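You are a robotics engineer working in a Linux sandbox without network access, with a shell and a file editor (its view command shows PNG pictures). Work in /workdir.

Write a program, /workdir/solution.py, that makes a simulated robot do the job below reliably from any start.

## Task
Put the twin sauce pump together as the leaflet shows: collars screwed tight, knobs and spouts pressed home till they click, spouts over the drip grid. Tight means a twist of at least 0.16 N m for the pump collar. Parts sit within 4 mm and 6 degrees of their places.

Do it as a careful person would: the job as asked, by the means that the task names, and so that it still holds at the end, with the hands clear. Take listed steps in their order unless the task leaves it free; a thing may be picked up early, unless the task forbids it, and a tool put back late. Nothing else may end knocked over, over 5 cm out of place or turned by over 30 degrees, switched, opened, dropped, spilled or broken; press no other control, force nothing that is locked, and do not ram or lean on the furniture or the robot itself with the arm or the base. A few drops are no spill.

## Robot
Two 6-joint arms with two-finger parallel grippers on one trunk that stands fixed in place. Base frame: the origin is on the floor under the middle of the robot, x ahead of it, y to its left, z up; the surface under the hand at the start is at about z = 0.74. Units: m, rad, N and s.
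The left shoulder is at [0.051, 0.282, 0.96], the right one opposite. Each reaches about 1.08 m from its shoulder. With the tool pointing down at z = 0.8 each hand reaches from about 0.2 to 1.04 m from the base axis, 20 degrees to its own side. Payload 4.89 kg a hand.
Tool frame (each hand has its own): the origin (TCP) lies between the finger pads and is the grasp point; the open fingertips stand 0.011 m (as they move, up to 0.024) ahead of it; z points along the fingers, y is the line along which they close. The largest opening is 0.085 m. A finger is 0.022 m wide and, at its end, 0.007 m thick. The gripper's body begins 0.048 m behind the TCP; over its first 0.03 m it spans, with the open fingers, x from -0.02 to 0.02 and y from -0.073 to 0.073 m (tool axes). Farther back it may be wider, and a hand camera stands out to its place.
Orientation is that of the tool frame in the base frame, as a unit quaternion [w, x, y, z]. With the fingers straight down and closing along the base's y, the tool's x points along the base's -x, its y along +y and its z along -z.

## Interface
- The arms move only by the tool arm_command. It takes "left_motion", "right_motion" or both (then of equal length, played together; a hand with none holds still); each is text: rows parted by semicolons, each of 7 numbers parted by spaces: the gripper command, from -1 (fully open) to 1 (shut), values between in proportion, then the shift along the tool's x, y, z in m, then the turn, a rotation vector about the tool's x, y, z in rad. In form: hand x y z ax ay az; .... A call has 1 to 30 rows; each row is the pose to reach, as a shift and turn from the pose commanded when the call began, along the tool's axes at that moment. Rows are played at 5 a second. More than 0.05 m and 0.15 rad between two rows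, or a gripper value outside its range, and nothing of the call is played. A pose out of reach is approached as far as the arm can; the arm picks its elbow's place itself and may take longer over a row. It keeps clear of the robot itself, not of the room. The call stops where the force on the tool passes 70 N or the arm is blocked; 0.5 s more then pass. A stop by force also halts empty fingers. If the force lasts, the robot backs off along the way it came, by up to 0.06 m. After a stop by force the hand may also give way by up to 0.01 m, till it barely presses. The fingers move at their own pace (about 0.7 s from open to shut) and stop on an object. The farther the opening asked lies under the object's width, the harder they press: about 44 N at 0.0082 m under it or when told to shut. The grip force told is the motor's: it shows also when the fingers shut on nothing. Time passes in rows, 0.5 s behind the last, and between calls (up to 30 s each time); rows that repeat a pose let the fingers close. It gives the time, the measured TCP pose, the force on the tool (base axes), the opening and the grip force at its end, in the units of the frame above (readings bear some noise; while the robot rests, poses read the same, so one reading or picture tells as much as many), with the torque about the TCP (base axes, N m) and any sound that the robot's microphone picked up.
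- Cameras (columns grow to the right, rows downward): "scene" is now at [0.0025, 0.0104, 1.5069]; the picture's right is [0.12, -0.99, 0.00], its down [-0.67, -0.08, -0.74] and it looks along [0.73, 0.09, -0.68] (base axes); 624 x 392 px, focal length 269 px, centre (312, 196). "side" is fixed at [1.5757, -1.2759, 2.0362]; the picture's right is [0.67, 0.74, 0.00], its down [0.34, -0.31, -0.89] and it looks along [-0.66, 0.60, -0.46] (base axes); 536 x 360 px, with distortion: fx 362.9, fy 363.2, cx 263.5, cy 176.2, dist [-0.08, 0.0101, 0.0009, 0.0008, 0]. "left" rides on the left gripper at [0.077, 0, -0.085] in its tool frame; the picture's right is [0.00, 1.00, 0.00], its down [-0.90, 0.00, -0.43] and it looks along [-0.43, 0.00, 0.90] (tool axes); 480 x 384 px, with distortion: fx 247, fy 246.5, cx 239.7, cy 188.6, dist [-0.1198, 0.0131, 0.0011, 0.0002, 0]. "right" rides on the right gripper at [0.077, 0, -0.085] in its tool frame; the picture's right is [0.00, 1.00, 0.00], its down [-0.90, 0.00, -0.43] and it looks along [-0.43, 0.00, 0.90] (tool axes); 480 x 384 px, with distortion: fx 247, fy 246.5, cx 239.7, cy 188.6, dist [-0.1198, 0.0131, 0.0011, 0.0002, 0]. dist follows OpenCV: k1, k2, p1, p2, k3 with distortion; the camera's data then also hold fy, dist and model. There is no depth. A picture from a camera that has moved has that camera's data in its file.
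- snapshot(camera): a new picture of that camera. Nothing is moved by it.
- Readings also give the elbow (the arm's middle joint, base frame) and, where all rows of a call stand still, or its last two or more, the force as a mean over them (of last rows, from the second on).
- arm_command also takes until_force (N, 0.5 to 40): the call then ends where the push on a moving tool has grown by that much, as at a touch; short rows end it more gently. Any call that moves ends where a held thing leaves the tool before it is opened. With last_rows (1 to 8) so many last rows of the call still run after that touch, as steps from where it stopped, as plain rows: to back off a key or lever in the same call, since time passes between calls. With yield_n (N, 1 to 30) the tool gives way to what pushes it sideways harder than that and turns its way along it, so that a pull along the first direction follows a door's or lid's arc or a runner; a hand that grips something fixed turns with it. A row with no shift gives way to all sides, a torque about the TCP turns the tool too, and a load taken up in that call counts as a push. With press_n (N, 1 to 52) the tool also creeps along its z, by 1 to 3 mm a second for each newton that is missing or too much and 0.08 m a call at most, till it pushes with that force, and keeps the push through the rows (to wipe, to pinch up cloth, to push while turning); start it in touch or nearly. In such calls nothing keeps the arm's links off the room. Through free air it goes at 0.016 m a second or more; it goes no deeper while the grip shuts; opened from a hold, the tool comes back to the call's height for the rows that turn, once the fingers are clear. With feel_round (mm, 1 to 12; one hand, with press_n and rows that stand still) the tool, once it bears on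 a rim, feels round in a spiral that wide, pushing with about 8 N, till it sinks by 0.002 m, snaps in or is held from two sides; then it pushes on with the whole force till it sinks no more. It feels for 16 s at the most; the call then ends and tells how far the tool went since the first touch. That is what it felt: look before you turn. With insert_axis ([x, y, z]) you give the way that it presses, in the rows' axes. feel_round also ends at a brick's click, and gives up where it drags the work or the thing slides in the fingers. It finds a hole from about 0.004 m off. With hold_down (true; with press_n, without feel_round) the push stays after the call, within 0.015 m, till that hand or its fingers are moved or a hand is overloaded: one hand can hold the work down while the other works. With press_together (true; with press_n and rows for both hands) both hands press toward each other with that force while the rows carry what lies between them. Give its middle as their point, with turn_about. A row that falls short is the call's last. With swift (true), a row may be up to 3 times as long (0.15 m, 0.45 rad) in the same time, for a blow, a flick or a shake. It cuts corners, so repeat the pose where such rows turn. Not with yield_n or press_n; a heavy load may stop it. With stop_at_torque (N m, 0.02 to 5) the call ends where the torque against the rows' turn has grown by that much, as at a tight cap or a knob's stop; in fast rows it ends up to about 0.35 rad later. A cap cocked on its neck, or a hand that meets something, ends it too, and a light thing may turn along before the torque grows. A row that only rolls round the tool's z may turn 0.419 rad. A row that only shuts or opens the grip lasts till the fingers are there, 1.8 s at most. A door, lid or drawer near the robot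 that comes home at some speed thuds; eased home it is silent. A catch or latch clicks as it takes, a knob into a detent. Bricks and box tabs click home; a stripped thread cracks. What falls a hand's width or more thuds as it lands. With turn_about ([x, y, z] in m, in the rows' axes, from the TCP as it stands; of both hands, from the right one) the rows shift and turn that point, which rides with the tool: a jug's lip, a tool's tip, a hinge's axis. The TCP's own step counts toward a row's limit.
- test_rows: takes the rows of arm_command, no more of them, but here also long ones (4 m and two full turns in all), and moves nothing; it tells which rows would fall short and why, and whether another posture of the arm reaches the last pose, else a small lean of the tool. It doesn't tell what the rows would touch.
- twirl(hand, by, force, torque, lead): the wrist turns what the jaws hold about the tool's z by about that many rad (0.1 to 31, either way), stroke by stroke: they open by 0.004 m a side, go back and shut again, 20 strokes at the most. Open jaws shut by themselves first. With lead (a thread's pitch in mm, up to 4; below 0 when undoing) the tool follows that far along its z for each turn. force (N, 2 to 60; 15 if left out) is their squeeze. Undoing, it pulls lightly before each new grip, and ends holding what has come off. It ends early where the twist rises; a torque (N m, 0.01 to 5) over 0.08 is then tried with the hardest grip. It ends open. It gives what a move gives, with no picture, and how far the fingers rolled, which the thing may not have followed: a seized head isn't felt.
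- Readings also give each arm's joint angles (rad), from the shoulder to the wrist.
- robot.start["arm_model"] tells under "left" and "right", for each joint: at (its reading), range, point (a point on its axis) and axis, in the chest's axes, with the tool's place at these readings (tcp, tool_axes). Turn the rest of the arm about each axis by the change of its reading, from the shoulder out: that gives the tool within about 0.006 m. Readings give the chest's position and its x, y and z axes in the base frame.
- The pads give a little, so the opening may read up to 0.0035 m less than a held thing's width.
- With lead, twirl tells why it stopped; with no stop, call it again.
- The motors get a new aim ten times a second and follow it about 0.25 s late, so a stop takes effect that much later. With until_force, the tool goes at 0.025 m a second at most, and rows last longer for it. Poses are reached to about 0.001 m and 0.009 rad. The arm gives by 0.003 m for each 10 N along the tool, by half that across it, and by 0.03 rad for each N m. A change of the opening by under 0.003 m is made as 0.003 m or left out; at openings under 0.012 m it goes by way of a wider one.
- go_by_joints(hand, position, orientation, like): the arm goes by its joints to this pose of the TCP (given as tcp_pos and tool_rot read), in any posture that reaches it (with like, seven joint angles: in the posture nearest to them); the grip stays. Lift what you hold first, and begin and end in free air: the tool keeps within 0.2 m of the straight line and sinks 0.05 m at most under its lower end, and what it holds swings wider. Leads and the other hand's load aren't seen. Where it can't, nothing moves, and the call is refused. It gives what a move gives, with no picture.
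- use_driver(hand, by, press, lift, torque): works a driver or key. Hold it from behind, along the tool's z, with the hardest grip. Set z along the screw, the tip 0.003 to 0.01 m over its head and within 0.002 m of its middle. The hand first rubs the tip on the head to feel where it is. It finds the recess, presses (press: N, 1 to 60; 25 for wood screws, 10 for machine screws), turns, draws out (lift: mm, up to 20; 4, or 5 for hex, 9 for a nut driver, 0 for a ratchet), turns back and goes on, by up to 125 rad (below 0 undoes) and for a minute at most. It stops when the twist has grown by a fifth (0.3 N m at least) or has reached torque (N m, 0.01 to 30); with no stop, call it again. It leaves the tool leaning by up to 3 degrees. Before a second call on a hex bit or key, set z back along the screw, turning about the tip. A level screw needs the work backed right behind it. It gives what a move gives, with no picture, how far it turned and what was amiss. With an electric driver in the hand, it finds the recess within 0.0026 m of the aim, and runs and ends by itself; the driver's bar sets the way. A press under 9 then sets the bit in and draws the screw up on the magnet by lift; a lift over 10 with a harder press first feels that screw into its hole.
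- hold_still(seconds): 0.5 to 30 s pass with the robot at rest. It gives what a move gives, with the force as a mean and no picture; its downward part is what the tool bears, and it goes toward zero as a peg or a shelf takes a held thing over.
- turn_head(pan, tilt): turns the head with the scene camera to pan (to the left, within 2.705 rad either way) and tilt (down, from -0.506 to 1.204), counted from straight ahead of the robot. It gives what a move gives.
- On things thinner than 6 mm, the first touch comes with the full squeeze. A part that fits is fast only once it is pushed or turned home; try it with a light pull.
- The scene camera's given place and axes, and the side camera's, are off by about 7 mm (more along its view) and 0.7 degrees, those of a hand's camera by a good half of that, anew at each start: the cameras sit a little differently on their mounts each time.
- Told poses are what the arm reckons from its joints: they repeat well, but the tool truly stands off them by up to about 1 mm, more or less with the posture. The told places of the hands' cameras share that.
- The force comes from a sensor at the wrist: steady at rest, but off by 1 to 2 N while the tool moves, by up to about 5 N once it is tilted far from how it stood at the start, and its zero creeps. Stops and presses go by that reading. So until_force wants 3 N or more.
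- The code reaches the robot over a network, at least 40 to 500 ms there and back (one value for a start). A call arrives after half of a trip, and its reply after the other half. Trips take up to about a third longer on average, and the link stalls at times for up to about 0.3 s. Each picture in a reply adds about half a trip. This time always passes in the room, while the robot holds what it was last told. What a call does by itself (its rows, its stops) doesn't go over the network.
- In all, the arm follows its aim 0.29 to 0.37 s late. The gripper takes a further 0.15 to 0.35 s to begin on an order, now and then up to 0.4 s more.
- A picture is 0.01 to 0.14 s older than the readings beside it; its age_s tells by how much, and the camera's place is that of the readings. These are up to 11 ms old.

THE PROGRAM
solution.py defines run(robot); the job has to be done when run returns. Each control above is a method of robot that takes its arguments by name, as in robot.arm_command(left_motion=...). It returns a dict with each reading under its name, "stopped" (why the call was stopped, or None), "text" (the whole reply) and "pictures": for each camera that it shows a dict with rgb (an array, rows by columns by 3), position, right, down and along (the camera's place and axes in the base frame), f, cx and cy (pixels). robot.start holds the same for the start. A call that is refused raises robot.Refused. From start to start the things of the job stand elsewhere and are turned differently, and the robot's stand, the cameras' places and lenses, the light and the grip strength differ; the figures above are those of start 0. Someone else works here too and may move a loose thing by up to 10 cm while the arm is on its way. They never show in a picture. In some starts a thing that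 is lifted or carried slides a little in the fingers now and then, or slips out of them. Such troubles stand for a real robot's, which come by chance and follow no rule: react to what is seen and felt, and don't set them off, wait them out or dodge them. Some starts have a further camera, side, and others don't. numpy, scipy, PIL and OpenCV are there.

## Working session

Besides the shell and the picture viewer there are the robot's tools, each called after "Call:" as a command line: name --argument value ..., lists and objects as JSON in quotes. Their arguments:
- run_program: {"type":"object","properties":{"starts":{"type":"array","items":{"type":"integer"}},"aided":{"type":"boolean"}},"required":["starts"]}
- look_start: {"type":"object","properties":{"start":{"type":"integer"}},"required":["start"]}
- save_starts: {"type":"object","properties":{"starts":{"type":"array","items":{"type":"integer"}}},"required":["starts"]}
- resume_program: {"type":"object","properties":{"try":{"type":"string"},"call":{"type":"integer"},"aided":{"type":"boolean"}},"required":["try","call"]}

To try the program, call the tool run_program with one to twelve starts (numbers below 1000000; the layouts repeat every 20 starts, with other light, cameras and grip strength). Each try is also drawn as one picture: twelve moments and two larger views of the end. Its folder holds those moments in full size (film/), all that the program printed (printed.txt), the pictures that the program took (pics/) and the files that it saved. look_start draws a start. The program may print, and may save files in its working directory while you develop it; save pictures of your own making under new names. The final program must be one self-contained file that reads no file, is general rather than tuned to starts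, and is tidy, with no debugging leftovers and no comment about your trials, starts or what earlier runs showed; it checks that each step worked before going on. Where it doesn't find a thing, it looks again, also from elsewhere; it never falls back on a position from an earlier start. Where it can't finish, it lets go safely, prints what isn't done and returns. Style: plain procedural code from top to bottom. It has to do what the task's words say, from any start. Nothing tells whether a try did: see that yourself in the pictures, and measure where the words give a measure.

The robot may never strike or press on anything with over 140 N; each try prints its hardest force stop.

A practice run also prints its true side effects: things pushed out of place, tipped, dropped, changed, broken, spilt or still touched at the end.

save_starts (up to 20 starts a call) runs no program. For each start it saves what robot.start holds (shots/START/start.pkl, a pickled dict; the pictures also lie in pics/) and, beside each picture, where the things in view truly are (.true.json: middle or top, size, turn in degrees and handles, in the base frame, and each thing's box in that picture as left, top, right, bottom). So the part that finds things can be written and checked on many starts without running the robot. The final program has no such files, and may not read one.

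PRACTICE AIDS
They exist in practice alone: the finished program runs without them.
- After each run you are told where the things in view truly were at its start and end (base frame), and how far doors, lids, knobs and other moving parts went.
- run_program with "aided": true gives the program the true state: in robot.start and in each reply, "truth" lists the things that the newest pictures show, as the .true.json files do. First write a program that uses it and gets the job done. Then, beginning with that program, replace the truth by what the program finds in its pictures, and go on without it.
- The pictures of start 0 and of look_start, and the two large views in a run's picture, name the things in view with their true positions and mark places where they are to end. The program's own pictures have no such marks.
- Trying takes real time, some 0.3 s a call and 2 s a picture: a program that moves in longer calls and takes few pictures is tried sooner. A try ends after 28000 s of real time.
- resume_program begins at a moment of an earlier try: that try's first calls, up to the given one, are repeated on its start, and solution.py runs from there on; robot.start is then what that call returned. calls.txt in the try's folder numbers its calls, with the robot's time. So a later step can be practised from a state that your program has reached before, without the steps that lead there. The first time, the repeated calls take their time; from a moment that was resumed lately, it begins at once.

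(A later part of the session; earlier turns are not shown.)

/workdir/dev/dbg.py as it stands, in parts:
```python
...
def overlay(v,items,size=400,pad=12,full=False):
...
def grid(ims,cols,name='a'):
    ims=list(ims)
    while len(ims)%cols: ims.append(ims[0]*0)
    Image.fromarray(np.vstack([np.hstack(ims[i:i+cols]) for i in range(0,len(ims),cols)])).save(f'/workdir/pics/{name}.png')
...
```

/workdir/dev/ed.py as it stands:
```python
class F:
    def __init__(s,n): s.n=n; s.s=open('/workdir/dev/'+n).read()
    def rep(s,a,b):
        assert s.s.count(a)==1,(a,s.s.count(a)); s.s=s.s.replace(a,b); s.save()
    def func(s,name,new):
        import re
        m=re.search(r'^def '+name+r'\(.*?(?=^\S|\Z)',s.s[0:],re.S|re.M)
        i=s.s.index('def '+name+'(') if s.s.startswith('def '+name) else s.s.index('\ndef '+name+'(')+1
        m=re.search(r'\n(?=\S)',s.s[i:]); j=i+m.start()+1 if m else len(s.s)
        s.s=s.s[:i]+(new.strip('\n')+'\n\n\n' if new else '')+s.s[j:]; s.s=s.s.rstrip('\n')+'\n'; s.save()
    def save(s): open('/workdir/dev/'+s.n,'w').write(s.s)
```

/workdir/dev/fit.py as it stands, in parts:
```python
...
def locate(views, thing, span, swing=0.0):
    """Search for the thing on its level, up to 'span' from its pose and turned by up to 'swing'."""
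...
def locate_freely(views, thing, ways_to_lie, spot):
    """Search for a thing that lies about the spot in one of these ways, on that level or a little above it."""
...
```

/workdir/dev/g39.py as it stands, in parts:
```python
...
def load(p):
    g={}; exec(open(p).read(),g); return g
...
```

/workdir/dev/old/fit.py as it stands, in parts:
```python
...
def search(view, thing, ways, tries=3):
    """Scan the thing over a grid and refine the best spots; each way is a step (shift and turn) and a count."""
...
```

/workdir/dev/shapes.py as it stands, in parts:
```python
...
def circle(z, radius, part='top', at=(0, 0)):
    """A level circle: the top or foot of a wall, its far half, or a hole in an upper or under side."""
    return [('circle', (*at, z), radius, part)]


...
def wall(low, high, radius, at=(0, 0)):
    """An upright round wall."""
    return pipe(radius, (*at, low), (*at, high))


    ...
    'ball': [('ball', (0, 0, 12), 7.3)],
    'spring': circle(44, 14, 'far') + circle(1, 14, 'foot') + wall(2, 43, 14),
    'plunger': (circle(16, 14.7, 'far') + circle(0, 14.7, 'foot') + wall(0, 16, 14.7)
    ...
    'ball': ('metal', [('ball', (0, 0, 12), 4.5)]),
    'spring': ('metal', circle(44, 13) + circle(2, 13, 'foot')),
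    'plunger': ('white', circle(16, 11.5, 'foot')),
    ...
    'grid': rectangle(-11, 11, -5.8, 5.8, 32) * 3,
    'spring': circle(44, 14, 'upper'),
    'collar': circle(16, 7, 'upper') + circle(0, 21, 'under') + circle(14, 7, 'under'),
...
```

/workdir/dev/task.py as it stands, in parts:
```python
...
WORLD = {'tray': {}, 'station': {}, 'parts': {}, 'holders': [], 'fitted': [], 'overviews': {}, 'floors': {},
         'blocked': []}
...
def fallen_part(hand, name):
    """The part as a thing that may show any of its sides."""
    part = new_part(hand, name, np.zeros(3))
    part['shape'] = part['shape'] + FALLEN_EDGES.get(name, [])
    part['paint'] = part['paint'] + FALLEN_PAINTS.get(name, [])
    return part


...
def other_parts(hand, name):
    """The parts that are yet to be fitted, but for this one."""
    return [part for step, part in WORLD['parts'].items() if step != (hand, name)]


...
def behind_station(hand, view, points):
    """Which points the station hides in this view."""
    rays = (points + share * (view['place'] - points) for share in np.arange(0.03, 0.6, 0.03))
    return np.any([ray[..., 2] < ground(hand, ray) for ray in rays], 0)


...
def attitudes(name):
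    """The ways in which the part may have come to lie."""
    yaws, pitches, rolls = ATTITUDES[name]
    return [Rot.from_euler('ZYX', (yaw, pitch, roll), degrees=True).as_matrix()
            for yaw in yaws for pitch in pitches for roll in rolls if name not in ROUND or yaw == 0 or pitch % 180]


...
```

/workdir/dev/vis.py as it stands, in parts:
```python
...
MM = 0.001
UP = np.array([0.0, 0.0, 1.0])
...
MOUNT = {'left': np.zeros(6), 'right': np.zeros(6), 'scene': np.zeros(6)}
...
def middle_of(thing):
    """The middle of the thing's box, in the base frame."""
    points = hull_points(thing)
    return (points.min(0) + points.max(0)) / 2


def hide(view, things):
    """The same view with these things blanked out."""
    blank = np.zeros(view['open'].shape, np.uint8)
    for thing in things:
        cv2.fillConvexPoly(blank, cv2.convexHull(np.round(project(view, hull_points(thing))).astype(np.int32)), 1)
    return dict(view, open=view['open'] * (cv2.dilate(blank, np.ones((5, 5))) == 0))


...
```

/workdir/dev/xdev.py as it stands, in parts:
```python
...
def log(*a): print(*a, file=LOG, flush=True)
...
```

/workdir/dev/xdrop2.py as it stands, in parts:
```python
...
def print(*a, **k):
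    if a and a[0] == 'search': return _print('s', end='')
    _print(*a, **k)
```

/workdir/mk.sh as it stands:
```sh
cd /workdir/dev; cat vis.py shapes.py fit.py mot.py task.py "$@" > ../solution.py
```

```bash
cd /workdir; cat dev/vis.py dev/fit.py
```

```text
"""Puts the twin sauce pump together in the leaflet's order.

Each hand surveys its tray and finds the parts by fitting their outlines to its camera's pictures. Both hands draw
the station into reach, each part is set in under a force guard and checked, and the station is pushed back.

A "thing" is a dict: its shape (edges in mm), its paint (colours and where they show), its place (m) and axes in the
base frame, and the ways in which a fit is free to move it. A "view" is a picture with its camera's data.
"""
import cv2
import numpy as np
from scipy.optimize import least_squares
from scipy.spatial.transform import Rotation as Rot

MM = 0.001
UP = np.array([0.0, 0.0, 1.0])
SIDE = {'left': 1, 'right': -1}
OTHER = {'left': 'right', 'right': 'left'}


# ---------------------------------------------------------------- Cameras and outlines

# How far each camera is shifted and turned from its told pose.
MOUNT = {'left': np.zeros(6), 'right': np.zeros(6), 'scene': np.zeros(6)}


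def turn(vector):
    """The rotation matrix of a rotation vector."""
    return Rot.from_rotvec(vector).as_matrix()


def tip_ahead(opening):
    """How far the fingertips stand ahead of the TCP at this opening."""
    return np.sqrt(0.0575 ** 2 - (opening / 2 - 0.0055) ** 2) - 0.033


def tool_pose(reply, hand):
    """The TCP's place and the tool's axes in a reply."""
    w, x, y, z = reply[hand + '_tool_rot']
    return np.array(reply[hand + '_tcp_pos']), Rot.from_quat([x, y, z, w]).as_matrix()


def make_view(pic, camera, reply):
    """A view from a picture; that of a hand's camera also notes how the gripper stood."""
    view = dict(camera=camera, rgb=pic['rgb'], image=cv2.GaussianBlur(pic['rgb'].astype(np.float32), (0, 0), 0.7),
                place=np.array(pic['position'], float), axes=np.array([pic['right'], pic['down'], pic['along']], float),
                focal=np.array([pic['f'], pic.get('fy', pic['f'])]), centre=np.array([pic['cx'], pic['cy']]) - 0.5,
                dist=np.array(pic.get('dist', np.zeros(5)), float), open=np.ones(pic['rgb'].shape[:2], np.float32),
                maps={})
    if camera != 'scene':
        view['tool'], view['opening'] = tool_pose(reply, camera), reply[camera + '_opening']
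    return view


def camera_pose(view, mount=None):
    """The camera's place and axes, corrected for how it sits on its mount."""
    mount = MOUNT[view['camera']] if mount is None else mount
    return view['place'] + mount[:3] @ view['axes'], turn(-mount[3:]) @ view['axes']


def project(view, points, mount=None):
    """The pixels at which points of the base frame show."""
    place, axes = camera_pose(view, mount)
    q = (points - place) @ axes.T
    depth = np.maximum(q[..., 2], 0.01)
    x, y = np.clip(q[..., 0] / depth, -3, 3), np.clip(q[..., 1] / depth, -3, 3)
    k1, k2, p1, p2, _ = view['dist']
    r2 = x * x + y * y
    gain = 1 + k1 * r2 + k2 * r2 * r2
    bent = np.stack([x * gain + 2 * p1 * x * y + p2 * (r2 + 2 * x * x),
                     y * gain + p1 * (r2 + 2 * y * y) + 2 * p2 * x * y], -1)
    return bent * view['focal'] + view['centre']


def sample(image, pixels):
    """The image's values at these pixels."""
    flat = pixels.reshape(-1, pixels.shape[-2], 2).astype(np.float32)
    values = cv2.remap(image, flat, None, cv2.INTER_LINEAR, borderMode=cv2.BORDER_REPLICATE)
    return values.reshape(pixels.shape[:-1] + image.shape[2:])


def in_sight(view, points):
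    """Which points lie in the picture and are not behind the camera's own gripper or a thing marked by hide."""
    pixels = project(view, points)
    rows, columns = view['image'].shape[:2]
    seen = (pixels > 3).all(-1) & (pixels < [columns - 4, rows - 4]).all(-1) & (sample(view['open'], pixels) > 0.5)
    if 'tool' in view:
        tcp, axes = view['tool']
        eye, local = (camera_pose(view)[0] - tcp) @ axes, (points - tcp) @ axes
        half, tip = view['opening'] / 2, tip_ahead(view['opening'])
        for x in (-0.012, -0.004, 0.004, 0.0125, 0.02):
            share = (eye[0] - x) / np.maximum(eye[0] - local[..., 0], 1e-6)
            y, z = (eye[k] + share * (local[..., k] - eye[k]) for k in (1, 2))
            back = tip + 0.0015 - z
            finger = (x < 0.015) & (back > 0) & (abs(y) > half - 0.0015) & (abs(y) < half + 0.010 + 0.35 * back)
            gap = half - 0.0015 - 0.85 * (back - 0.036)
            links = (back > 0.036) & (abs(y) < 0.08) & ((abs(y) > gap) | (z < -0.045))
            seen &= ~((share < 1) & (finger | links))
    return seen


def circle_outline(eye, centre, radius, part):
    """Points and tangents of the part of a level circle that shows from the eye."""
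    angle = np.linspace(0, 2 * np.pi, int(np.clip(radius * 3, 24, 56)), endpoint=False)
    out = np.c_[np.cos(angle), np.sin(angle), 0 * angle]
    points = centre + radius * out
    facing = ((eye - points) * out).sum(1) / np.linalg.norm(eye - points, axis=1)
    near, above = facing > 0.03, np.full(len(points), eye[2] > centre[2])
    keep = {'top': near | above, 'foot': near | ~above, 'far': facing < -0.03, 'upper': above, 'under': ~above}[part]
    return points[keep], np.cross(UP, out)[keep]


def ball_outline(eye, centre, radius):
    """Points and tangents of a ball's rim as it shows from the eye."""
    distance = np.linalg.norm(eye - centre)
    sight = (eye - centre) / distance
    across = np.cross(sight, [0.36, 0.93, 0])
    across /= np.linalg.norm(across)
    angle = np.linspace(0, 2 * np.pi, 40, endpoint=False)[:, None]
    out = np.cos(angle) * across + np.sin(angle) * np.cross(sight, across)
    points = centre + radius * (out * np.sqrt(1 - (radius / distance) ** 2) + sight * radius / distance)
    return points, np.cross(sight, out)


def line_outline(eye, start, end, facing=None):
    """Points and tangents of a straight edge; none if it faces away from the eye."""
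    way = np.subtract(end, start)
    length = np.linalg.norm(way)
    count = 0 if facing and (eye - start) @ facing <= 0 else int(np.clip(length / 2.5, 3, 30))
    return start + (np.arange(count)[:, None] + 0.5) / max(count, 1) * way, np.tile(way / length, (count, 1))


def tube_outline(eye, start, end, radius):
    """Points and tangents of the two flanks of a straight tube as they show from the eye."""
    points, tangents = line_outline(eye, start, end)
    way = tangents[0]
    sight = eye - start - ((eye - start) @ way) * way
    distance = max(np.linalg.norm(sight), 1.01 * radius)
    lean = radius / distance
    side = radius * np.sqrt(1 - lean ** 2) * np.cross(way, sight / distance)
    return np.r_[points + side, points - side] + sight * lean ** 2, np.r_[tangents, tangents]


OUTLINES = {'circle': circle_outline, 'ball': ball_outline, 'line': line_outline, 'tube': tube_outline}


def outline(shape, eye):
    """Points and tangents (the thing's frame) of the shape's edges as they show from the eye."""
    points, tangents = zip(*[OUTLINES[kind](eye / MM, *size) for kind, *size in shape])
    return np.concatenate(points) * MM, np.concatenate(tangents)


def hull_points(thing):
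    """Points that span the thing, in the base frame."""
    points = [outline(thing['shape'], eye)[0] for eye in np.array([[1, 0, 1], [-1, 0, 1], [0, 1, 1], [0, -1, 1]])]
    return thing['place'] + np.concatenate(points) @ thing['axes'].T


def bounds(thing):
    """The middle and the size of the thing's box, in its own frame."""
    points = (hull_points(thing) - thing['place']) @ thing['axes']
    return (points.min(0) + points.max(0)) / 2, np.ptp(points, axis=0)


def middle_of(thing):
    """The middle of the thing's box, in the base frame."""
    points = hull_points(thing)
    return (points.min(0) + points.max(0)) / 2


def hide(view, things):
    """The same view with these things blanked out."""
    blank = np.zeros(view['open'].shape, np.uint8)
    for thing in things:
        cv2.fillConvexPoly(blank, cv2.convexHull(np.round(project(view, hull_points(thing))).astype(np.int32)), 1)
    return dict(view, open=view['open'] * (cv2.dilate(blank, np.ones((5, 5))) == 0))


def edge_samples(view, shape, place, axes):
    """The shape's visible edge points (the thing's frame), their pixels and their normals in the picture."""
    points, tangents = outline(shape, (camera_pose(view)[0] - place) @ axes)
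    if len(points) == 0:
        return points, np.zeros((0, 2)), np.zeros((0, 2))
    world = place + points @ axes.T
    pixels = project(view, world)
    along = project(view, world + MM * tangents @ axes.T) - pixels
    along /= np.linalg.norm(along, axis=1, keepdims=True) + 1e-9
    seen = in_sight(view, world)
    return points[seen], pixels[seen], np.c_[along[:, 1], -along[:, 0]][seen]


def find_edges(view, pixels, normals, reach):
    """Offset (pixels) and weight of the nearest clear edge along each normal."""
    steps = np.arange(-reach - 1, reach + 1.01, 0.5)
    line = pixels[:, None] + steps[None, :, None] * normals[:, None]
    aside = np.c_[-normals[:, 1], normals[:, 0]][:, None]
    colours = sum(sample(view['image'], line + k * aside) for k in (-1, 0, 1)) / 3
    slope = np.linalg.norm(colours[:, 2:] - colours[:, :-2], axis=2)
    steps = steps[1:-1]
    strength = slope / (slope + 14)
    peak = (slope[:, 1:-1] >= slope[:, :-2]) & (slope[:, 1:-1] > slope[:, 2:])
    merit = peak * strength[:, 1:-1] * np.exp(-0.5 * (steps[1:-1] / reach) ** 2)
    row, best = np.arange(len(pixels)), merit.argmax(1) + 1
    a, b, c = slope[row, best - 1], slope[row, best], slope[row, best + 1]
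    offset = steps[best] + 0.25 * np.clip((a - c) / np.minimum(a - 2 * b + c, -1e-6), -1, 1)
    return offset, strength[row, best] * (merit.max(1) > 0) * (b > 3)


# ---------------------------------------------------------------- Fitting shapes to pictures

def freedom(shifts=(0, 0, 0), twists=(0, 0, 0), lever=(0, 0, 0)):
    """The ways a thing may move in a fit, each scaled by its expected size; turns are about a point 'lever' off it."""
    ways = [np.r_[size * axis, 0, 0, 0] for size, axis in zip(shifts, np.eye(3)) if size]
    ways += [size * np.r_[np.cross(lever, axis), axis] for size, axis in zip(twists, np.eye(3)) if size]
    return np.array(ways).reshape(-1, 6)


def edge_slopes(view, thing, points, pixels, normals, with_mount):
    """How the edge points move along their normals with each freedom of the thing, and of the camera's mount."""
    arm = points @ thing['axes'].T
    world, mount, tiny = thing['place'] + arm, MOUNT[view['camera']], 1e-5
    moved = [project(view, world + tiny * way) for way in np.eye(3)]
    if with_mount:
        moved += [project(view, world, mount + tiny * way) for way in np.eye(6)]
    slopes = ((np.array(moved) - pixels) * normals).sum(2).T / tiny
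    return np.c_[slopes[:, :3], np.cross(arm, slopes[:, :3])] @ thing['free'].T, slopes[:, 3:]


def robust_step(slope, miss, weight, reach, state):
    """The change of the state that takes out the misses best, trusting large ones less and less."""
    step = np.zeros(len(state))
    for width in (1.0, 0.6, 0.4, 0.25, 0.25, 0.25):
        trust = (weight / 0.6) ** 2 / (1 + ((miss - slope @ step) / (width * reach)) ** 2) ** 2
        stiffness = slope.T @ (slope * trust[:, None]) + np.eye(len(state))
        step = np.linalg.solve(stiffness, slope.T @ (miss * trust) - state)
    return step


def refine(views, things, with_mount=False):
    """Move the things (and the camera's mount) until their outlines lie on the pictures' edges."""
    camera = views[0]['camera']
    spread = np.array([0.004] * 3 + [0.008] * 3)
    first = np.cumsum([0] + [len(thing['free']) for thing in things])
    state = np.r_[np.zeros(first[-1]), MOUNT[camera] / spread if with_mount else []]
    for reach in (3, 2, 1.5, 1.5):
        slopes, misses, weights = [np.zeros((0, len(state)))], [np.zeros(0)], [np.zeros(0)]
        for k, thing in enumerate(things):
            hits = [np.zeros(0)]
            for view in thing.get('views', views):
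                points, pixels, normals = edge_samples(view, thing['shape'], thing['place'], thing['axes'])
                if len(points) < 4:
                    continue
                offset, weight = find_edges(view, pixels, normals, reach)
                by_thing, by_mount = edge_slopes(view, thing, points, pixels, normals, with_mount)
                slope = np.zeros((len(points), len(state)))
                slope[:, first[k]:first[k + 1]] = by_thing
                if with_mount:
                    slope[:, -6:] = by_mount * spread
                slopes.append(slope)
                misses.append(offset)
                weights.append(weight)
                hits.append(weight * np.exp(-0.5 * (offset / 0.7) ** 2))
            hits = np.concatenate(hits)
            thing['count'], thing['match'] = len(hits), hits.sum() / max(len(hits), 12)
        step = robust_step(np.concatenate(slopes), np.concatenate(misses), np.concatenate(weights), reach, state)
        state += step
        for k, thing in enumerate(things):
            change = step[first[k]:first[k + 1]] @ thing['free']
            thing['place'], thing['axes'] = thing['place'] + change[:3], turn(change[3:]) @ thing['axes']
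        if with_mount:
            MOUNT[camera] = state[-6:] * spread


def edge_field(view, blur):
    """Products of the colour gradients, scaled so that faint and strong edges count much alike."""
    if blur not in view['maps']:
        image = cv2.GaussianBlur(view['rgb'].astype(np.float32), (0, 0), blur)
        gx, gy = (cv2.Sobel(image, -1, *order, scale=(0.5 + blur / 2) / 8) for order in ((1, 0), (0, 1)))
        xx, xy, yy = (gx * gx).sum(2), (gx * gy).sum(2), (gy * gy).sum(2)
        size = np.sqrt(xx + yy) + 1e-3
        view['maps'][blur] = np.dstack([xx - yy, 2 * xy]) / (size * (size + 12))[..., None]
    return view['maps'][blur]


def ramp(value, low, high):
    """Goes from 0 to 1 as the value goes from low to high."""
    return np.clip((value - low) / (high - low), 0, 1).astype(np.float32)


def colour_map(view, colour):
    """How surely each pixel has this colour, once the picture's colour cast is taken out; 'busy' is fine detail."""
    if colour not in view['maps']:
        logs = np.log(view['image'] + 8)
        tint, bright = logs[..., ::2] - logs[..., 1:2], view['image'].mean(2)
        for width in (0.3, 0.15, 0.1):
            some = tint[::4, ::4]
            tint = tint - np.median(some[np.linalg.norm(some, axis=2) < width], axis=0)
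        red, blue = tint[..., 0], tint[..., 1]
        grey = ramp(np.hypot(red, blue), 0.35, 0.15)
        relief = abs(logs - cv2.GaussianBlur(logs, (0, 0), 1.5)).mean(2)
        view['maps'].update(
            red=ramp(red, 0.25, 0.55),
            yellow=ramp(-blue, 0.2, 0.4) * ramp(red, -0.15, 0),
            green=ramp(-red, 0.15, 0.3) * ramp(-blue, 0.05, 0.2),
            blue=ramp(blue - red, 0.3, 0.5) * ramp(blue, 0.05, 0.15),
            black=grey * ramp(bright, 100, 65),
            white=grey * ramp(bright, 70, 115),
            metal=grey * ramp(bright, 35, 70),
            busy=ramp(cv2.GaussianBlur(relief, (0, 0), 2), 0.012, 0.04))
    return view['maps'][colour]


def rate(views, thing, changes, step):
    """Edge and colour agreement of the thing after each of the changes (rows of shift and turn), 'step' apart."""
    sums, counts = np.zeros((2, len(changes))), np.zeros(2)
    turns = turn(changes[:, 3:]).transpose(0, 2, 1)
    for view in views:
        pitch = step * view['focal'][0] / np.linalg.norm(thing['place'] - view['place'])
        for colour, shape in [(None, thing['shape'])] + thing['paint']:
            points, _, normals = edge_samples(view, shape, thing['place'], thing['axes'])
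            if len(points) == 0:
                continue
            every = len(points) // (30 if colour else 90) + 1
            pixels = project(view, thing['place'] + changes[:, None, :3] + points[::every] @ thing['axes'].T @ turns)
            if colour:
                values = sample(colour_map(view, colour), pixels)
            else:
                nx, ny = normals[::every].T
                field = edge_field(view, np.clip(round(pitch * 1.2) / 2, 1, 3))
                values = (sample(field, pixels) * np.c_[nx * nx - ny * ny, 2 * nx * ny]).sum(2)
            sums[int(bool(colour))] += (values * sample(view['open'], pixels)).mean(1) * len(points)
            counts[int(bool(colour))] += len(points)
    return sums / np.maximum(counts, [25, 8])[:, None]


def paint_agreement(views, thing):
    """How well the pictures show the thing's colours where it stands."""
    return rate(views, thing, np.zeros((1, 6)), 0)[1, 0] if thing['paint'] else 1


def spots(views, thing, ways, most):
    """The best few poses on a grid about the thing's pose; each way is a step (shift and turn) and a count."""
    steps = np.array([step for step, _ in ways])
    ranges = [np.arange(-count, count + 1) for _, count in ways]
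    grid = np.stack(np.meshgrid(*ranges, indexing='ij'), -1).reshape(-1, len(ways))
    edges, paint = rate(views, thing, grid @ steps, np.linalg.norm(steps[0, :3]))
    scores, found = (edges + 0.1) * (paint + 0.1), []
    while len(found) < most and scores.max() > -1:
        best = scores.argmax()
        change = grid[best] @ steps
        place, axes = thing['place'] + change[:3], turn(change[3:]) @ thing['axes']
        found.append(dict(thing, place=place, axes=axes, score=scores[best]))
        scores[abs(grid - grid[best]).max(1) <= 1] = -2
    return found


def best_fit(views, guesses, enough=1):
    """Refine each guess and return the one that agrees best with the pictures, in 'enough' edge points at least."""
    for guess in guesses:
        refine(views, [guess])
        guess['score'] = guess['match'] * paint_agreement(views, guess) * min(guess['count'] / enough, 1)
    return max(guesses, key=lambda guess: guess['score'])


def level_grid(span, step, swing=0.0, swing_step=0.04):
    """The ways of a search on one level: up to 'span' along x and y, and up to 'swing' about z."""
    count, turns = int(np.ceil(span / step)), int(np.ceil(swing / swing_step))
    return list(zip(freedom((step, step, 0), (0, 0, swing_step)), (count, count, turns)))


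def locate(views, thing, span, swing=0.0):
    """Search for the thing on its level, up to 'span' from its pose and turned by up to 'swing'."""
    if span <= 0.02:
        return best_fit(views, spots(views, thing, level_grid(span, max(span / 8, 0.001), swing, 0.02), 3))
    count = np.ceil(span / 0.044 - 0.5)
    offsets = 0.044 * np.arange(-count, count + 1)
    tiles = [dict(thing, place=thing['place'] + [x, y, 0]) for x in offsets for y in offsets]
    guesses = [spots(views, tile, level_grid(0.02, 0.004, swing, 0.06), 1)[0] for tile in tiles]
    guesses.sort(key=lambda guess: -guess['score'])
    fine = level_grid(0.006, 0.0015, min(swing, 0.04), 0.02)
    return best_fit(views, [spots(views, guess, fine, 1)[0] for guess in guesses[:6]])


def locate_freely(views, thing, ways_to_lie, spot):
    """Search for a thing that lies about the spot in one of these ways, on that level or a little above it."""
    corners, (middle, size) = (hull_points(thing) - thing['place']) @ thing['axes'], bounds(thing)
    coarse, guesses = list(zip(freedom((0.004, 0.004, 0.007)), (6, 6, 1))), []
    for axes in ways_to_lie:
        place = spot - axes @ middle * [1, 1, 0] + (0.007 - (corners @ axes[2]).min()) * UP
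        guesses += spots(views, dict(thing, place=place, axes=axes), coarse, 1)
    guesses.sort(key=lambda guess: -guess['score'])
    finer = []
    for k, guess in enumerate(guesses):
        if len(finer) == 24 or sum(np.allclose(guess['axes'][2], other['axes'][2]) for other in guesses[:k]) >= 5:
            continue
        lever = -guess['axes'] @ middle
        fine = list(zip(freedom([0.002] * 3, [min(0.006 / size.max(), 0.1)] * 3, lever), (1, 1, 1, 2, 2, 2)))
        guess['free'] = freedom([0.003] * 3, [0.1] * 3, lever)
        for _ in range(2):
            guess = spots(views, guess, fine, 1)[0]
        finer.append(guess)
    return best_fit(views, finer, 90)
```

```bash
cd /workdir/dev; cat pf.py | head -50; cat g42.py | head -30
```

```text
exec(open('dbg.py').read())
import re
def steps(d):
    out={}; cur=('pre','pre')
    for l in open(d+'/log.txt'):
        if l.startswith('STEP'): cur=tuple(l.split()[1:3])
        if 'look v' in l: out.setdefault(cur,[]).append(int(l.split()[1][1:]))
    return out
def tr(v,name,near):
    c=[t for t in v['D']['truth'] or [] if name in t['name'].split()]
    if not c: return None
    t=min(c,key=lambda t:np.linalg.norm(np.array(t['centre'][:2])-near[:2]))
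    return t
def parfit(items,shape,D,reaches=(3,2,1.5,1.5),prior=0.05):
    """items: (view,mount,place,axes); shape(D)->shape"""
    keys=list(D); x=np.array([D[k] for k in keys],float); x0=x.copy()
    for reach in reaches:
        J=[];R=[];W=[]
        for v,m,p,A in items:
            MOUNT[v['camera']]=m; eye=(camera_pose(v)[0]-p)@A
            pts,tg=outline(shape(dict(zip(keys,x))),eye); w=p+pts@A.T; px=project(v,w); al=project(v,w+MM*tg@A.T)-px; al/=np.linalg.norm(al,axis=1,keepdims=True)
            nr=np.c_[al[:,1],-al[:,0]]; s=in_sight(v,w)
            if s.sum()<4: continue
            cols=[]
            for k in range(len(x)):
                q=outline(shape(dict(zip(keys,x+1e-4*np.eye(len(x))[k]))),eye)[0]
                cols.append(((project(v,p+q@A.T)-px)*nr).sum(1)/1e-4 if len(q)==len(pts) else 0*s)
            o,wt=find_edges(v,px[s],nr[s],reach); J.append(np.array(cols).T[s]); R.append(o); W.append(wt)
        J,R,W=map(np.concatenate,(J,R,W)); st=np.zeros(len(x))
        for wd in (1,.6,.4,.3,.3):
            t=W**2/(1+((R-J@st)/(wd*reach))**2)**2
            st=np.linalg.solve(J.T@(J*t[:,None])+prior*len(items)*np.eye(len(x)),J.T@(R*t)-prior*len(items)*(x-x0))
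        x+=st
        print({k:round(float(a),2) for k,a in zip(keys,x)},'match',round((W*np.exp(-.5*(R/.7)**2)).mean(),3))
    return dict(zip(keys,x))
import glob,re,numpy as np
# change between the two close looks and the survey, per part
R={}
for d in sorted(glob.glob('/workdir/runs/032_*')+glob.glob('/workdir/runs/028_*')):
    cur=None
    for l in open(d+'/log.txt'):
        if l.startswith('STEP'): cur=tuple(l.split()[1:3]); P=[]
        elif cur and l.startswith(f'    locate {cur[1]} 0.008'):
            P.append((np.array(re.search(r'\[([^\]]*)\]',l).group(1).split(),float),float(re.search(r' s (\S+)',l).group(1))))
        elif cur and l.startswith('  take ['):
            if len(P)>=2: R.setdefault(cur[1],[]).append((np.linalg.norm(P[-1][0]-P[-2][0]),P[-2][1],P[-1][1],d[-3:]+cur[0][0]))
            P=[]
for k,v in R.items():
    v.sort(reverse=True); print(k,len(v),'median',round(np.median([a[0] for a in v]),1),[(round(float(a[0]),1),)+a[1:] for a in v[:4]])
```

```bash
cd /workdir; sh mk.sh; cd dev; cat dbg.py | head -40; cat > g44.py <<'E'
exec(open('lib.py').read())
items=[]
for d in sorted(glob.glob('/workdir/runs/038_*')+glob.glob('/workdir/runs/032_*')):
    L=open(d+'/log.txt').read().split('\n'); cur=None; k=0
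    for i,l in enumerate(L):
        if l.startswith('STEP'): cur=tuple(l.split()[1:3]); k=0
        if cur and cur[1]=='spring' and l.startswith('    locate spring 0.008') and 'look v' in L[i-1]:
            sc=float(re.search(r' s (\S+)',l).group(1)); k+=1
            if sc>0.1 and k<=2: items.append((d,int(L[i-1].split()[1][1:]),cur[0],k,sc))
pickle.dump(items,open('spr.pk','wb')); print(len(items))
E
python3 g44.py
```

```text
import sys,pickle,glob,time
from PIL import Image
for f in ('vis','shapes','fit','mot','task'): exec(open(f'/workdir/dev/{f}.py').read())
def lv(n,d,usemount=True):
    if isinstance(d,int): d=glob.glob(f'/workdir/runs/{d:03d}_*')[0]
    if isinstance(n,int): n=f'v{n:03d}'
    D=pickle.load(open(f'{d}/{n}.pkl','rb'))
    if D['pic']['rgb'].ndim<3: D['pic']['rgb']=cv2.imdecode(D['pic']['rgb'],1)
    v=make_view(D['pic'],D.get('cam','left'),D['r']); v['D']=D
    if usemount and 'mount' in D: MOUNT.update(D['mount'])
    return v
def show(tag, t):
    print(tag, np.round(t['place'] / MM, 1), np.round(np.degrees(Rot.from_matrix(t['axes']).as_rotvec()), 2), 'match', round(t['match'], 2), t['count'])
def overlay(v,items,size=400,pad=12,full=False):
    items=[(t['shape'],t['place'],t['axes']) if isinstance(t,dict) else t for t in items]
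    px=np.concatenate([edge_samples(v,*it)[1] for it in items]+[np.zeros((0,2))])
    if full or len(px)==0: c=np.array([240,192]); half=240
    else: c=(px.min(0)+px.max(0))/2; half=(px.max(0)-px.min(0)).max()/2+pad
    s=size/(2*half); M=np.array([[-s,0,size/2+s*c[0]],[0,-s,size/2+s*c[1]]])
    im=cv2.warpAffine(v['rgb'],M,(size,size),flags=cv2.INTER_CUBIC)
    for p in px@M[:,:2].T+M[:,2]: cv2.circle(im,(int(p[0]*8),int(p[1]*8)),7,(0,255,0),-1,cv2.LINE_AA,3)
    return im[size//10:-size//10] if full else im
def grid(ims,cols,name='a'):
    ims=list(ims)
    while len(ims)%cols: ims.append(ims[0]*0)
    Image.fromarray(np.vstack([np.hstack(ims[i:i+cols]) for i in range(0,len(ims),cols)])).save(f'/workdir/pics/{name}.png')
def plane(v,o,a,b,na,nb,res=0.2,tick=10):
    A,B=np.meshgrid(np.arange(*na,res),np.arange(nb[1],nb[0],-res)); P=np.array(o)+MM*(A[...,None]*a+B[...,None]*b)
    im=np.ascontiguousarray(cv2.remap(v['rgb'],project(v,P).astype(np.float32),None,cv2.INTER_CUBIC))
    for t in np.arange(np.ceil(na[0]/tick),na[1]/tick)*tick:
        X=int((t-na[0])/res); im[:,X]=im[:,X]*0.7+[0,76,0]; cv2.putText(im,f'{t:.0f}',(X+2,12),0,0.35,(255,255,0))
    for t in np.arange(np.ceil(nb[0]/tick),nb[1]/tick)*tick:
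        Y=min(int((nb[1]-t)/res),len(im)-1); im[Y]=im[Y]*0.7+[0,76,0]; cv2.putText(im,f'{t:.0f}',(2,Y-2),0,0.35,(255,255,0))
    return im
def pack(ims,W=1600,name='a'):
    x=y=h=0; out=np.zeros((3000,W,3),np.uint8)
    for im in ims:
        if x+im.shape[1]>W: x=0;y+=h+4;h=0
        out[y:y+im.shape[0],x:x+im.shape[1]]=im; x+=im.shape[1]+4; h=max(h,im.shape[0])
    Image.fromarray(out[:y+h]).save(f'/workdir/pics/{name}.png')
92
```

```bash
cd /workdir/dev; cat > g45.py <<'E'
exec(open('lib.py').read())
items=pickle.load(open('spr.pk','rb')); ims=[]
for d,n,h,k,sc in items[0:92:8]+items[1:92:16]:
    v=lv(n,d); p=v['D']['world']['parts'][h,'spring']
    f=locate([v],p,0.008); ims.append(overlay(v,[f],size=260))
grid(ims,6)
E
python3 g45.py
```

```text
(no output)
```

View /workdir/pics/a.png

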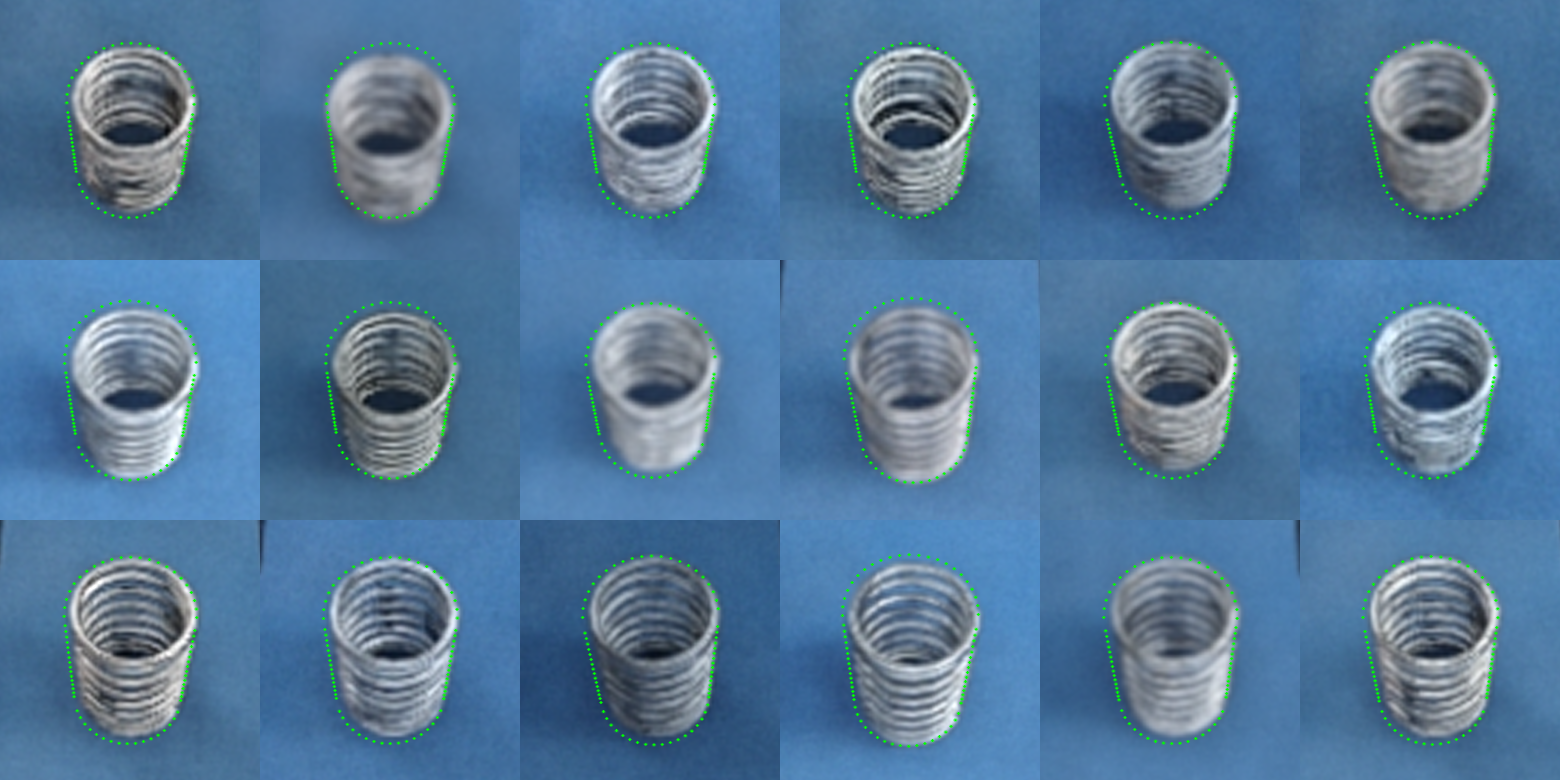

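```bash
cd /workdir/dev; cat > g46.py <<'E'
exec(open('lib.py').read())
import itertools
items=pickle.load(open('spr.pk','rb'))[::2]
V=[(lv(n,d),h) for d,n,h,k,sc in items]
def ev(shape,paint=None):
    S=[];E=[]
    for v,h in V:
        MOUNT.update(v['D']['mount']); p=dict(v['D']['world']['parts'][h,'spring'],shape=shape)
        if paint: p['paint']=[('metal',paint)]
        f=locate([v],p,0.008); S.append((f['score'],f['match'])); E.append(f['place']-p['place'])
    S=np.array(S);E=np.array(E)/MM
    return f"score {S[:,0].mean():.3f} min {S[:,0].min():.2f} match {S[:,1].mean():.3f} dx {E[:,0].mean():.2f}±{E[:,0].std():.2f} max {abs(E[:,0]).max():.1f} dy {E[:,1].mean():.2f}±{E[:,1].std():.2f}"
for top,r,foot in [(44,14,1),(42,14,1),(42,13.5,1),(42,13.5,2),(42,13.2,2),(43,13.3,2),(41,13.5,2),(42,13.5,3),(43,13,1)]:
    print(top,r,foot,ev(circle(top,r,'far')+circle(foot,r,'foot')+wall(foot+1,top-1,r)),flush=True)
E
python3 g46.py
```

```text
44 14 1 score 0.260 min 0.21 match 0.335 dx -0.54±1.08 max 2.8 dy 0.24±0.45
42 14 1 score 0.316 min 0.23 match 0.396 dx -0.03±1.00 max 2.2 dy 0.03±0.39
42 13.5 1 score 0.482 min 0.38 match 0.568 dx -0.08±1.01 max 1.7 dy -0.55±0.40
42 13.5 2 score 0.486 min 0.40 match 0.563 dx -0.20±1.04 max 1.7 dy -0.55±0.40
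42 13.2 2 score 0.463 min 0.38 match 0.559 dx 0.02±1.08 max 2.0 dy -0.62±0.36
43 13.3 2 score 0.525 min 0.44 match 0.585 dx -0.49±1.01 max 1.9 dy -0.58±0.39
41 13.5 2 score 0.439 min 0.38 match 0.554 dx 0.29±1.13 max 2.4 dy -0.56±0.38
42 13.5 3 score 0.480 min 0.41 match 0.553 dx -0.25±1.09 max 1.7 dy -0.56±0.39
43 13 1 score 0.502 min 0.43 match 0.576 dx -0.31±1.02 max 1.8 dy -0.73±0.39
```

```bash
cd /workdir/dev; sed -i '/^for top,r,foot/,$d' g46.py; cat >> g46.py <<'E'
for top,r,foot,pr in [(43,13.3,1,13),(43,13.3,1,12.3),(43.5,13.2,1,12.3),(43.5,13.3,1.5,12.3),(43,13.15,1,12.3),(43,13.45,1,12.3),(44,13,0.5,12.3)]:
    print(top,r,foot,pr,ev(circle(top,r,'far')+circle(foot,r,'foot')+wall(foot+1,top-1,r),circle(43,pr)+circle(2,pr,'foot')),flush=True)
E
python3 g46.py
```

```text
43 13.3 1 13 score 0.552 min 0.46 match 0.583 dx -0.35±0.99 max 1.8 dy -0.58±0.38
43 13.3 1 12.3 score 0.578 min 0.48 match 0.583 dx -0.35±0.99 max 1.8 dy -0.57±0.38
43.5 13.2 1 12.3 score 0.582 min 0.49 match 0.587 dx -0.49±0.98 max 1.9 dy -0.59±0.38
43.5 13.3 1.5 12.3 score 0.569 min 0.47 match 0.575 dx -0.55±0.97 max 2.0 dy -0.56±0.38
43 13.15 1 12.3 score 0.587 min 0.50 match 0.591 dx -0.36±1.02 max 1.8 dy -0.63±0.39
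43 13.45 1 12.3 score 0.543 min 0.44 match 0.548 dx -0.34±0.96 max 2.0 dy -0.50±0.38
44 13 0.5 12.3 score 0.583 min 0.50 match 0.589 dx -0.56±0.96 max 1.9 dy -0.68±0.38
```

```bash
cd /workdir/dev; python3 - <<'E'
from ed import F
t=F('shapes.py')
t.rep("'spring': circle(44, 14, 'far') + circle(1, 14, 'foot') + wall(2, 43, 14),","'spring': circle(43, 13.2, 'far') + circle(1, 13.2, 'foot') + wall(2, 42, 13.2),")
t.rep("'spring': ('metal', circle(44, 13) + circle(2, 13, 'foot')),","'spring': ('metal', circle(43, 12.3) + circle(2, 12.3, 'foot')),")
t.rep("'spring': circle(44, 14, 'upper'),","'spring': circle(43, 13.2, 'upper'),")
E
grep -c "FREE spring" ../runs/*/log.txt | grep -v ":0" | tr '\n' ' '
cat > g47.py <<'E'
exec(open('lib.py').read())
f=lambda s:np.array(s.replace(',',' ').split(),float)
for d in sorted(glob.glob('/workdir/runs/02[6-9]_*')+glob.glob('/workdir/runs/03*')):
    try: L=open(d+'/log.txt').read().split('\n')
    except OSError: continue
    looks=[];cur=None
    for l in L:
        if l.startswith('STEP'): cur=tuple(l.split()[1:3])
        if 'look v' in l: looks.append(int(l.split()[1][1:]))
        if 'FREE spring' in l:
            spot=f(re.findall(r'\[([^\]]*)\]',l)[0])*MM; V=[lv(n,d) for n in looks[-4:]]
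            WORLD.update(V[-1]['D']['world']); h=cur[0]
            V=[hide(v,other_parts(h,'spring')) for v in [v for v in V if not behind_station(h,v,spot+0.01*UP)] or V]
            t=locate_freely(V,fallen_part(h,'spring'),attitudes('spring'),spot)
            print(d[14:],'old',re.sub(r'\s+',' ',l[l.index('mid'):])[:120]); print('             new mid',np.round(middle_of(t)/MM,1),'tilt',round(np.degrees(np.arccos(t['axes'][2,2]))),'s',round(t['score'],2),flush=True)
E
timeout 550 python3 g47.py
```

```text
../runs/025_start1/log.txt:1 ../runs/025_start5/log.txt:1 ../runs/026_start1/log.txt:18 ../runs/026_start2/log.txt:1 ../runs/026_start4/log.txt:1 ../runs/026_start5/log.txt:14 ../runs/030_start2/log.txt:12 ../runs/030_start3/log.txt:1 ../runs/030_start4/log.txt:1 ../runs/030_start5/log.txt:23 ../runs/030_start6/log.txt:19 ../runs/030_start7/log.txt:2 ../runs/032_start116/log.txt:1 ../runs/032_start117/log.txt:1 ../runs/038_start123/log.txt:1 ../runs/038_start126/log.txt:1 Traceback (most recent call last):
  File "/workdir/dev/g47.py", line 13, in <module>
    V=[hide(v,other_parts(h,'spring')) for v in [v for v in V if not behind_station(h,v,spot+0.01*UP)] or V]
       ~~~~^^^^^^^^^^^^^^^^^^^^^^^^^^^
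  File "<string>", line 174, in hide
  File "<string>", line 154, in hull_points
  File "<string>", line 148, in outline
TypeError: tube_outline() takes 4 positional arguments but 5 were given
```

```bash
cd /workdir/dev; sed -i "s/            WORLD.update(V\[-1\]\['D'\]\['world'\]); h=cur\[0\]/            WORLD.update(V[-1]['D']['world']); h=cur[0]; WORLD['parts']={k:dict(p,shape=SHAPES[k[1]]) for k,p in WORLD['parts'].items()}/; s/02\[6-9\]_\*')+glob.glob('\/workdir\/runs\/03\*')/026_start[245]')+glob.glob('\/workdir\/runs\/03*')/" g47.py; sed -i "s/        if 'FREE spring' in l:/        if 'FREE spring' in l and (cnt:=cnt+1)<=4:/; s/    looks=\[\];cur=None/    looks=[];cur=None;cnt=0/" g47.py; timeout 570 python3 g47.py
```

```text
026_start2 old mid [ 824.8 -171.9 764.3] tilt 3 s 0.40 n 452 | true [0.825, -0.173, 0.766] yaw -87.0 tilt 0 z [0.744, 0.789]
             new mid [ 824.5 -172.1  766. ] tilt 1 s 0.57
026_start4 old mid [914. 420.1 765.1] tilt 8 s 0.41 n 447 | true [0.911, 0.42, 0.766] yaw -76.0 tilt 0 z [0.744, 0.789]
             new mid [911.6 420.2 767.4] tilt 1 s 0.53
026_start5 old mid [798.1 471.9 756.2] tilt 51 s 0.21 n 378 | true [0.797, 0.471, 0.762] yaw -137.0 tilt 77 z [0.74, 0.784]
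             new mid [798.5 473.7 759. ] tilt 45 s 0.22
026_start5 old mid [797.3 470.2 759.9] tilt 69 s 0.27 n 441 | true [0.797, 0.471, 0.762] yaw -137.0 tilt 77 z [0.74, 0.784]
             new mid [796.6 470.4 759.7] tilt 69 s 0.32
026_start5 old mid [896.7 98.4 750.7] tilt 106 s 0.12 n 258 | true [0.83, -0.17, 0.766] yaw -90.0 tilt 0 z [0.744, 0.789]
             new mid [896.9  97.6 748. ] tilt 106 s 0.12
026_start5 old mid [1094.3 -69. 770.4] tilt 57 s 0.03 n 13 | true [0.83, -0.17, 0.766] yaw -90.0 tilt 0 z [0.744, 0.789]
             new mid [1092.9  -50.4  772.8] tilt 55 s 0.04
030_start2 old mid [832.5 475.6 757.1] tilt 82 s 0.25 n 354 | true [0.832, 0.477, 0.762] yaw -16.0 tilt 78 z [0.738, 0.786]
             new mid [831.8 477.3 759.9] tilt 65 s 0.31
030_start2 old mid [830.6 477.7 765.3] tilt 86 s 0.29 n 399 | true [0.832, 0.477, 0.762] yaw -16.0 tilt 78 z [0.738, 0.786]
             new mid [831.5 477.2 761.9] tilt 81 s 0.37
030_start2 old mid [752.5 46. 895.3] tilt 0 s 0.40 n 459 | true [0.753, 0.046, 0.897] yaw -140.0 tilt 0 z [0.875, 0.92]
             new mid [752.8  45.4 897.5] tilt 1 s 0.44
030_start2 old mid [ 836.8 -138.4 759.7] tilt 66 s 0.29 n 442 | true [0.837, -0.138, 0.762] yaw -15.0 tilt 77 z [0.738, 0.787]
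             new mid [ 836.2 -137.6  762.5] tilt 70 s 0.34
030_start3 old mid [831.8 440.7 764.4] tilt 7 s 0.33 n 454 | true [0.829, 0.441, 0.766] yaw -90.0 tilt 0 z [0.744, 0.789]
             new mid [829.3 440.4 767. ] tilt 1 s 0.42
030_start4 old mid [833.6 440.8 765. ] tilt 3 s 0.39 n 452 | true [0.833, 0.44, 0.766] yaw -90.0 tilt 0 z [0.744, 0.789]
             new mid [832.8 440.3 767.2] tilt 1 s 0.49
030_start5 old mid [831.9 472.6 766.4] tilt 106 s 0.03 n 402 | true [0.807, 0.191, 0.754] yaw 88.0 tilt 90 z [0.735, 0.773]
             new mid [829.4 472.7 765. ] tilt 106 s 0.03
030_start5 old mid [809.4 190.5 752.7] tilt 101 s 0.25 n 281 | true [0.807, 0.191, 0.754] yaw 88.0 tilt 90 z [0.735, 0.773]
             new mid [808.1 191.5 753.1] tilt 80 s 0.27
030_start5 old mid [905.8 102.4 784.7] tilt 69 s 0.07 n 264 | true [0.807, 0.191, 0.754] yaw 88.0 tilt 90 z [0.735, 0.773]
             new mid [908.5  90.8 773.9] tilt 68 s 0.06
030_start5 old mid [831.4 121.1 881.4] tilt 96 s 0.19 n 361 | true [0.807, 0.191, 0.754] yaw 88.0 tilt 90 z [0.735, 0.773]
             new mid [826.9 100.1 882.4] tilt 106 s 0.18
030_start6 old mid [869.2 471.8 767.5] tilt 104 s 0.03 n 400 | true [0.687, 0.206, 0.754] yaw 90.0 tilt 90 z [0.74, 0.768]
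             new mid [871.7 472.  766.4] tilt 104 s 0.03
030_start6 old mid [687.3 206.2 752.5] tilt 90 s 0.29 n 358 | true [0.687, 0.206, 0.754] yaw 90.0 tilt 90 z [0.74, 0.768]
             new mid [688.5 206.1 752.9] tilt 93 s 0.36
030_start6 old mid [939.8 82.4 748. ] tilt 118 s 0.11 n 301 | true [0.835, -0.181, 0.766] yaw -91.0 tilt 0 z [0.744, 0.789]
             new mid [921.2  75.1 781.5] tilt 62 s 0.1
030_start6 old mid [893.3 -91.2 765. ] tilt 79 s 0.10 n 295 | true [0.835, -0.181, 0.766] yaw -91.0 tilt 0 z [0.744, 0.789]
             new mid [893.5 -90.9 766.3] tilt 79 s 0.1
030_start7 old mid [872.2 497.9 786.6] tilt 48 s 0.03 n 447 | true [0.791, 0.178, 0.897] yaw -88.0 tilt 0 z [0.875, 0.92]
             new mid [874.3 475.4 764.7] tilt 104 s 0.04
030_start7 old mid [790.9 177.9 896.9] tilt 3 s 0.47 n 408 | true [0.791, 0.178, 0.897] yaw -88.0 tilt 0 z [0.875, 0.92]
             new mid [790.6 177.3 898.8] tilt 0 s 0.55
032_start116 old mid [ 922. -155.1 764.1] tilt 3 s 0.45 n 417 
             new mid [ 920.7 -155.4  767.4] tilt 1 s 0.58
032_start117 old mid [886.9 404.2 763.7] tilt 11 s 0.39 n 440 
             new mid [883.6 405.7 767.2] tilt 0 s 0.57
038_start123 old mid [ 750.5 -217.4 764.7] tilt 3 s 0.42 n 434 
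             new mid [ 750.  -218.2  766.9] tilt 1 s 0.65
038_start126 old mid [ 909.6 -213.2 765. ] tilt 3 s 0.41 n 444 
             new mid [ 909.5 -213.5  765.9] tilt 0 s 0.56
```

```bash
cd /workdir; grep -h "locate" runs/038_start*/log.txt | awk '{k=$2" "$3; for(i=1;i<=NF;i++){if($i=="s")s[k]+=$(i+1); if($i=="m")m[k]+=$(i+1)}; n[k]++} END{for(k in n) if(n[k]>8) printf "%s s %.2f m %.2f; ",k,s[k]/n[k],m[k]/n[k]}'; cd dev; cat > g48.py <<'E'
exec(open('lib.py').read())
ims=[]
for s in (118,122,127):
    d=f'/workdir/runs/038_start{s}'; W=lv(30,d)['D']['world']
    for n in (2,3,4,5,6):
        v=lv(n,d); MOUNT.update(lv(30,d)['D']['mount']); ims.append(overlay(v,[W['parts']['left','spout']],size=300))
grid(ims,5)
E
python3 g48.py
```

```text
knob 0.008 s 0.46 m 0.46; ring 0.008 s 0.54 m 0.54; pan 0.008 s 0.54 m 0.54; station 0.15 s 0.51 m 0.51; plunger 0.15 s 0.50 m 0.50; plunger 0.003 s 0.60 m 0.60; cylinder 0.008 s 0.67 m 0.67; sign 0.008 s 0.64 m 0.64; station 0.004 s 0.54 m 0.54; spout 0.15 s 0.34 m 0.34; ball 0.008 s 0.47 m 0.48; knob 0.15 s 0.53 m 0.54; collar 0.15 s 0.52 m 0.54; pan 0.15 s 0.40 m 0.40; tray 0.03 s 0.38 m 0.42; grid 0.003 s 0.65 m 0.66; ring 0.003 s 0.45 m 0.49; plunger 0.008 s 0.49 m 0.49; pan 0.003 s 0.48 m 0.48; station 0.008 s 0.55 m 0.55; ball 0.15 s 0.38 m 0.39; ring 0.15 s 0.56 m 0.57; tray 0.005 s 0.56 m 0.56; sign 0.15 s 0.60 m 0.60; spout 0.008 s 0.37 m 0.37; cylinder 0.15 s 0.63 m 0.63; spring 0.008 s 0.24 m 0.32; grid 0.15 s 0.66 m 0.66; spring 0.15 s 0.28 m 0.37; sign 0.003 s 0.63 m 0.63; collar 0.008 s 0.53 m 0.53; tray 0.008 s 0.64 m 0.64; grid 0.008 s 0.55 m 0.56; 
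```

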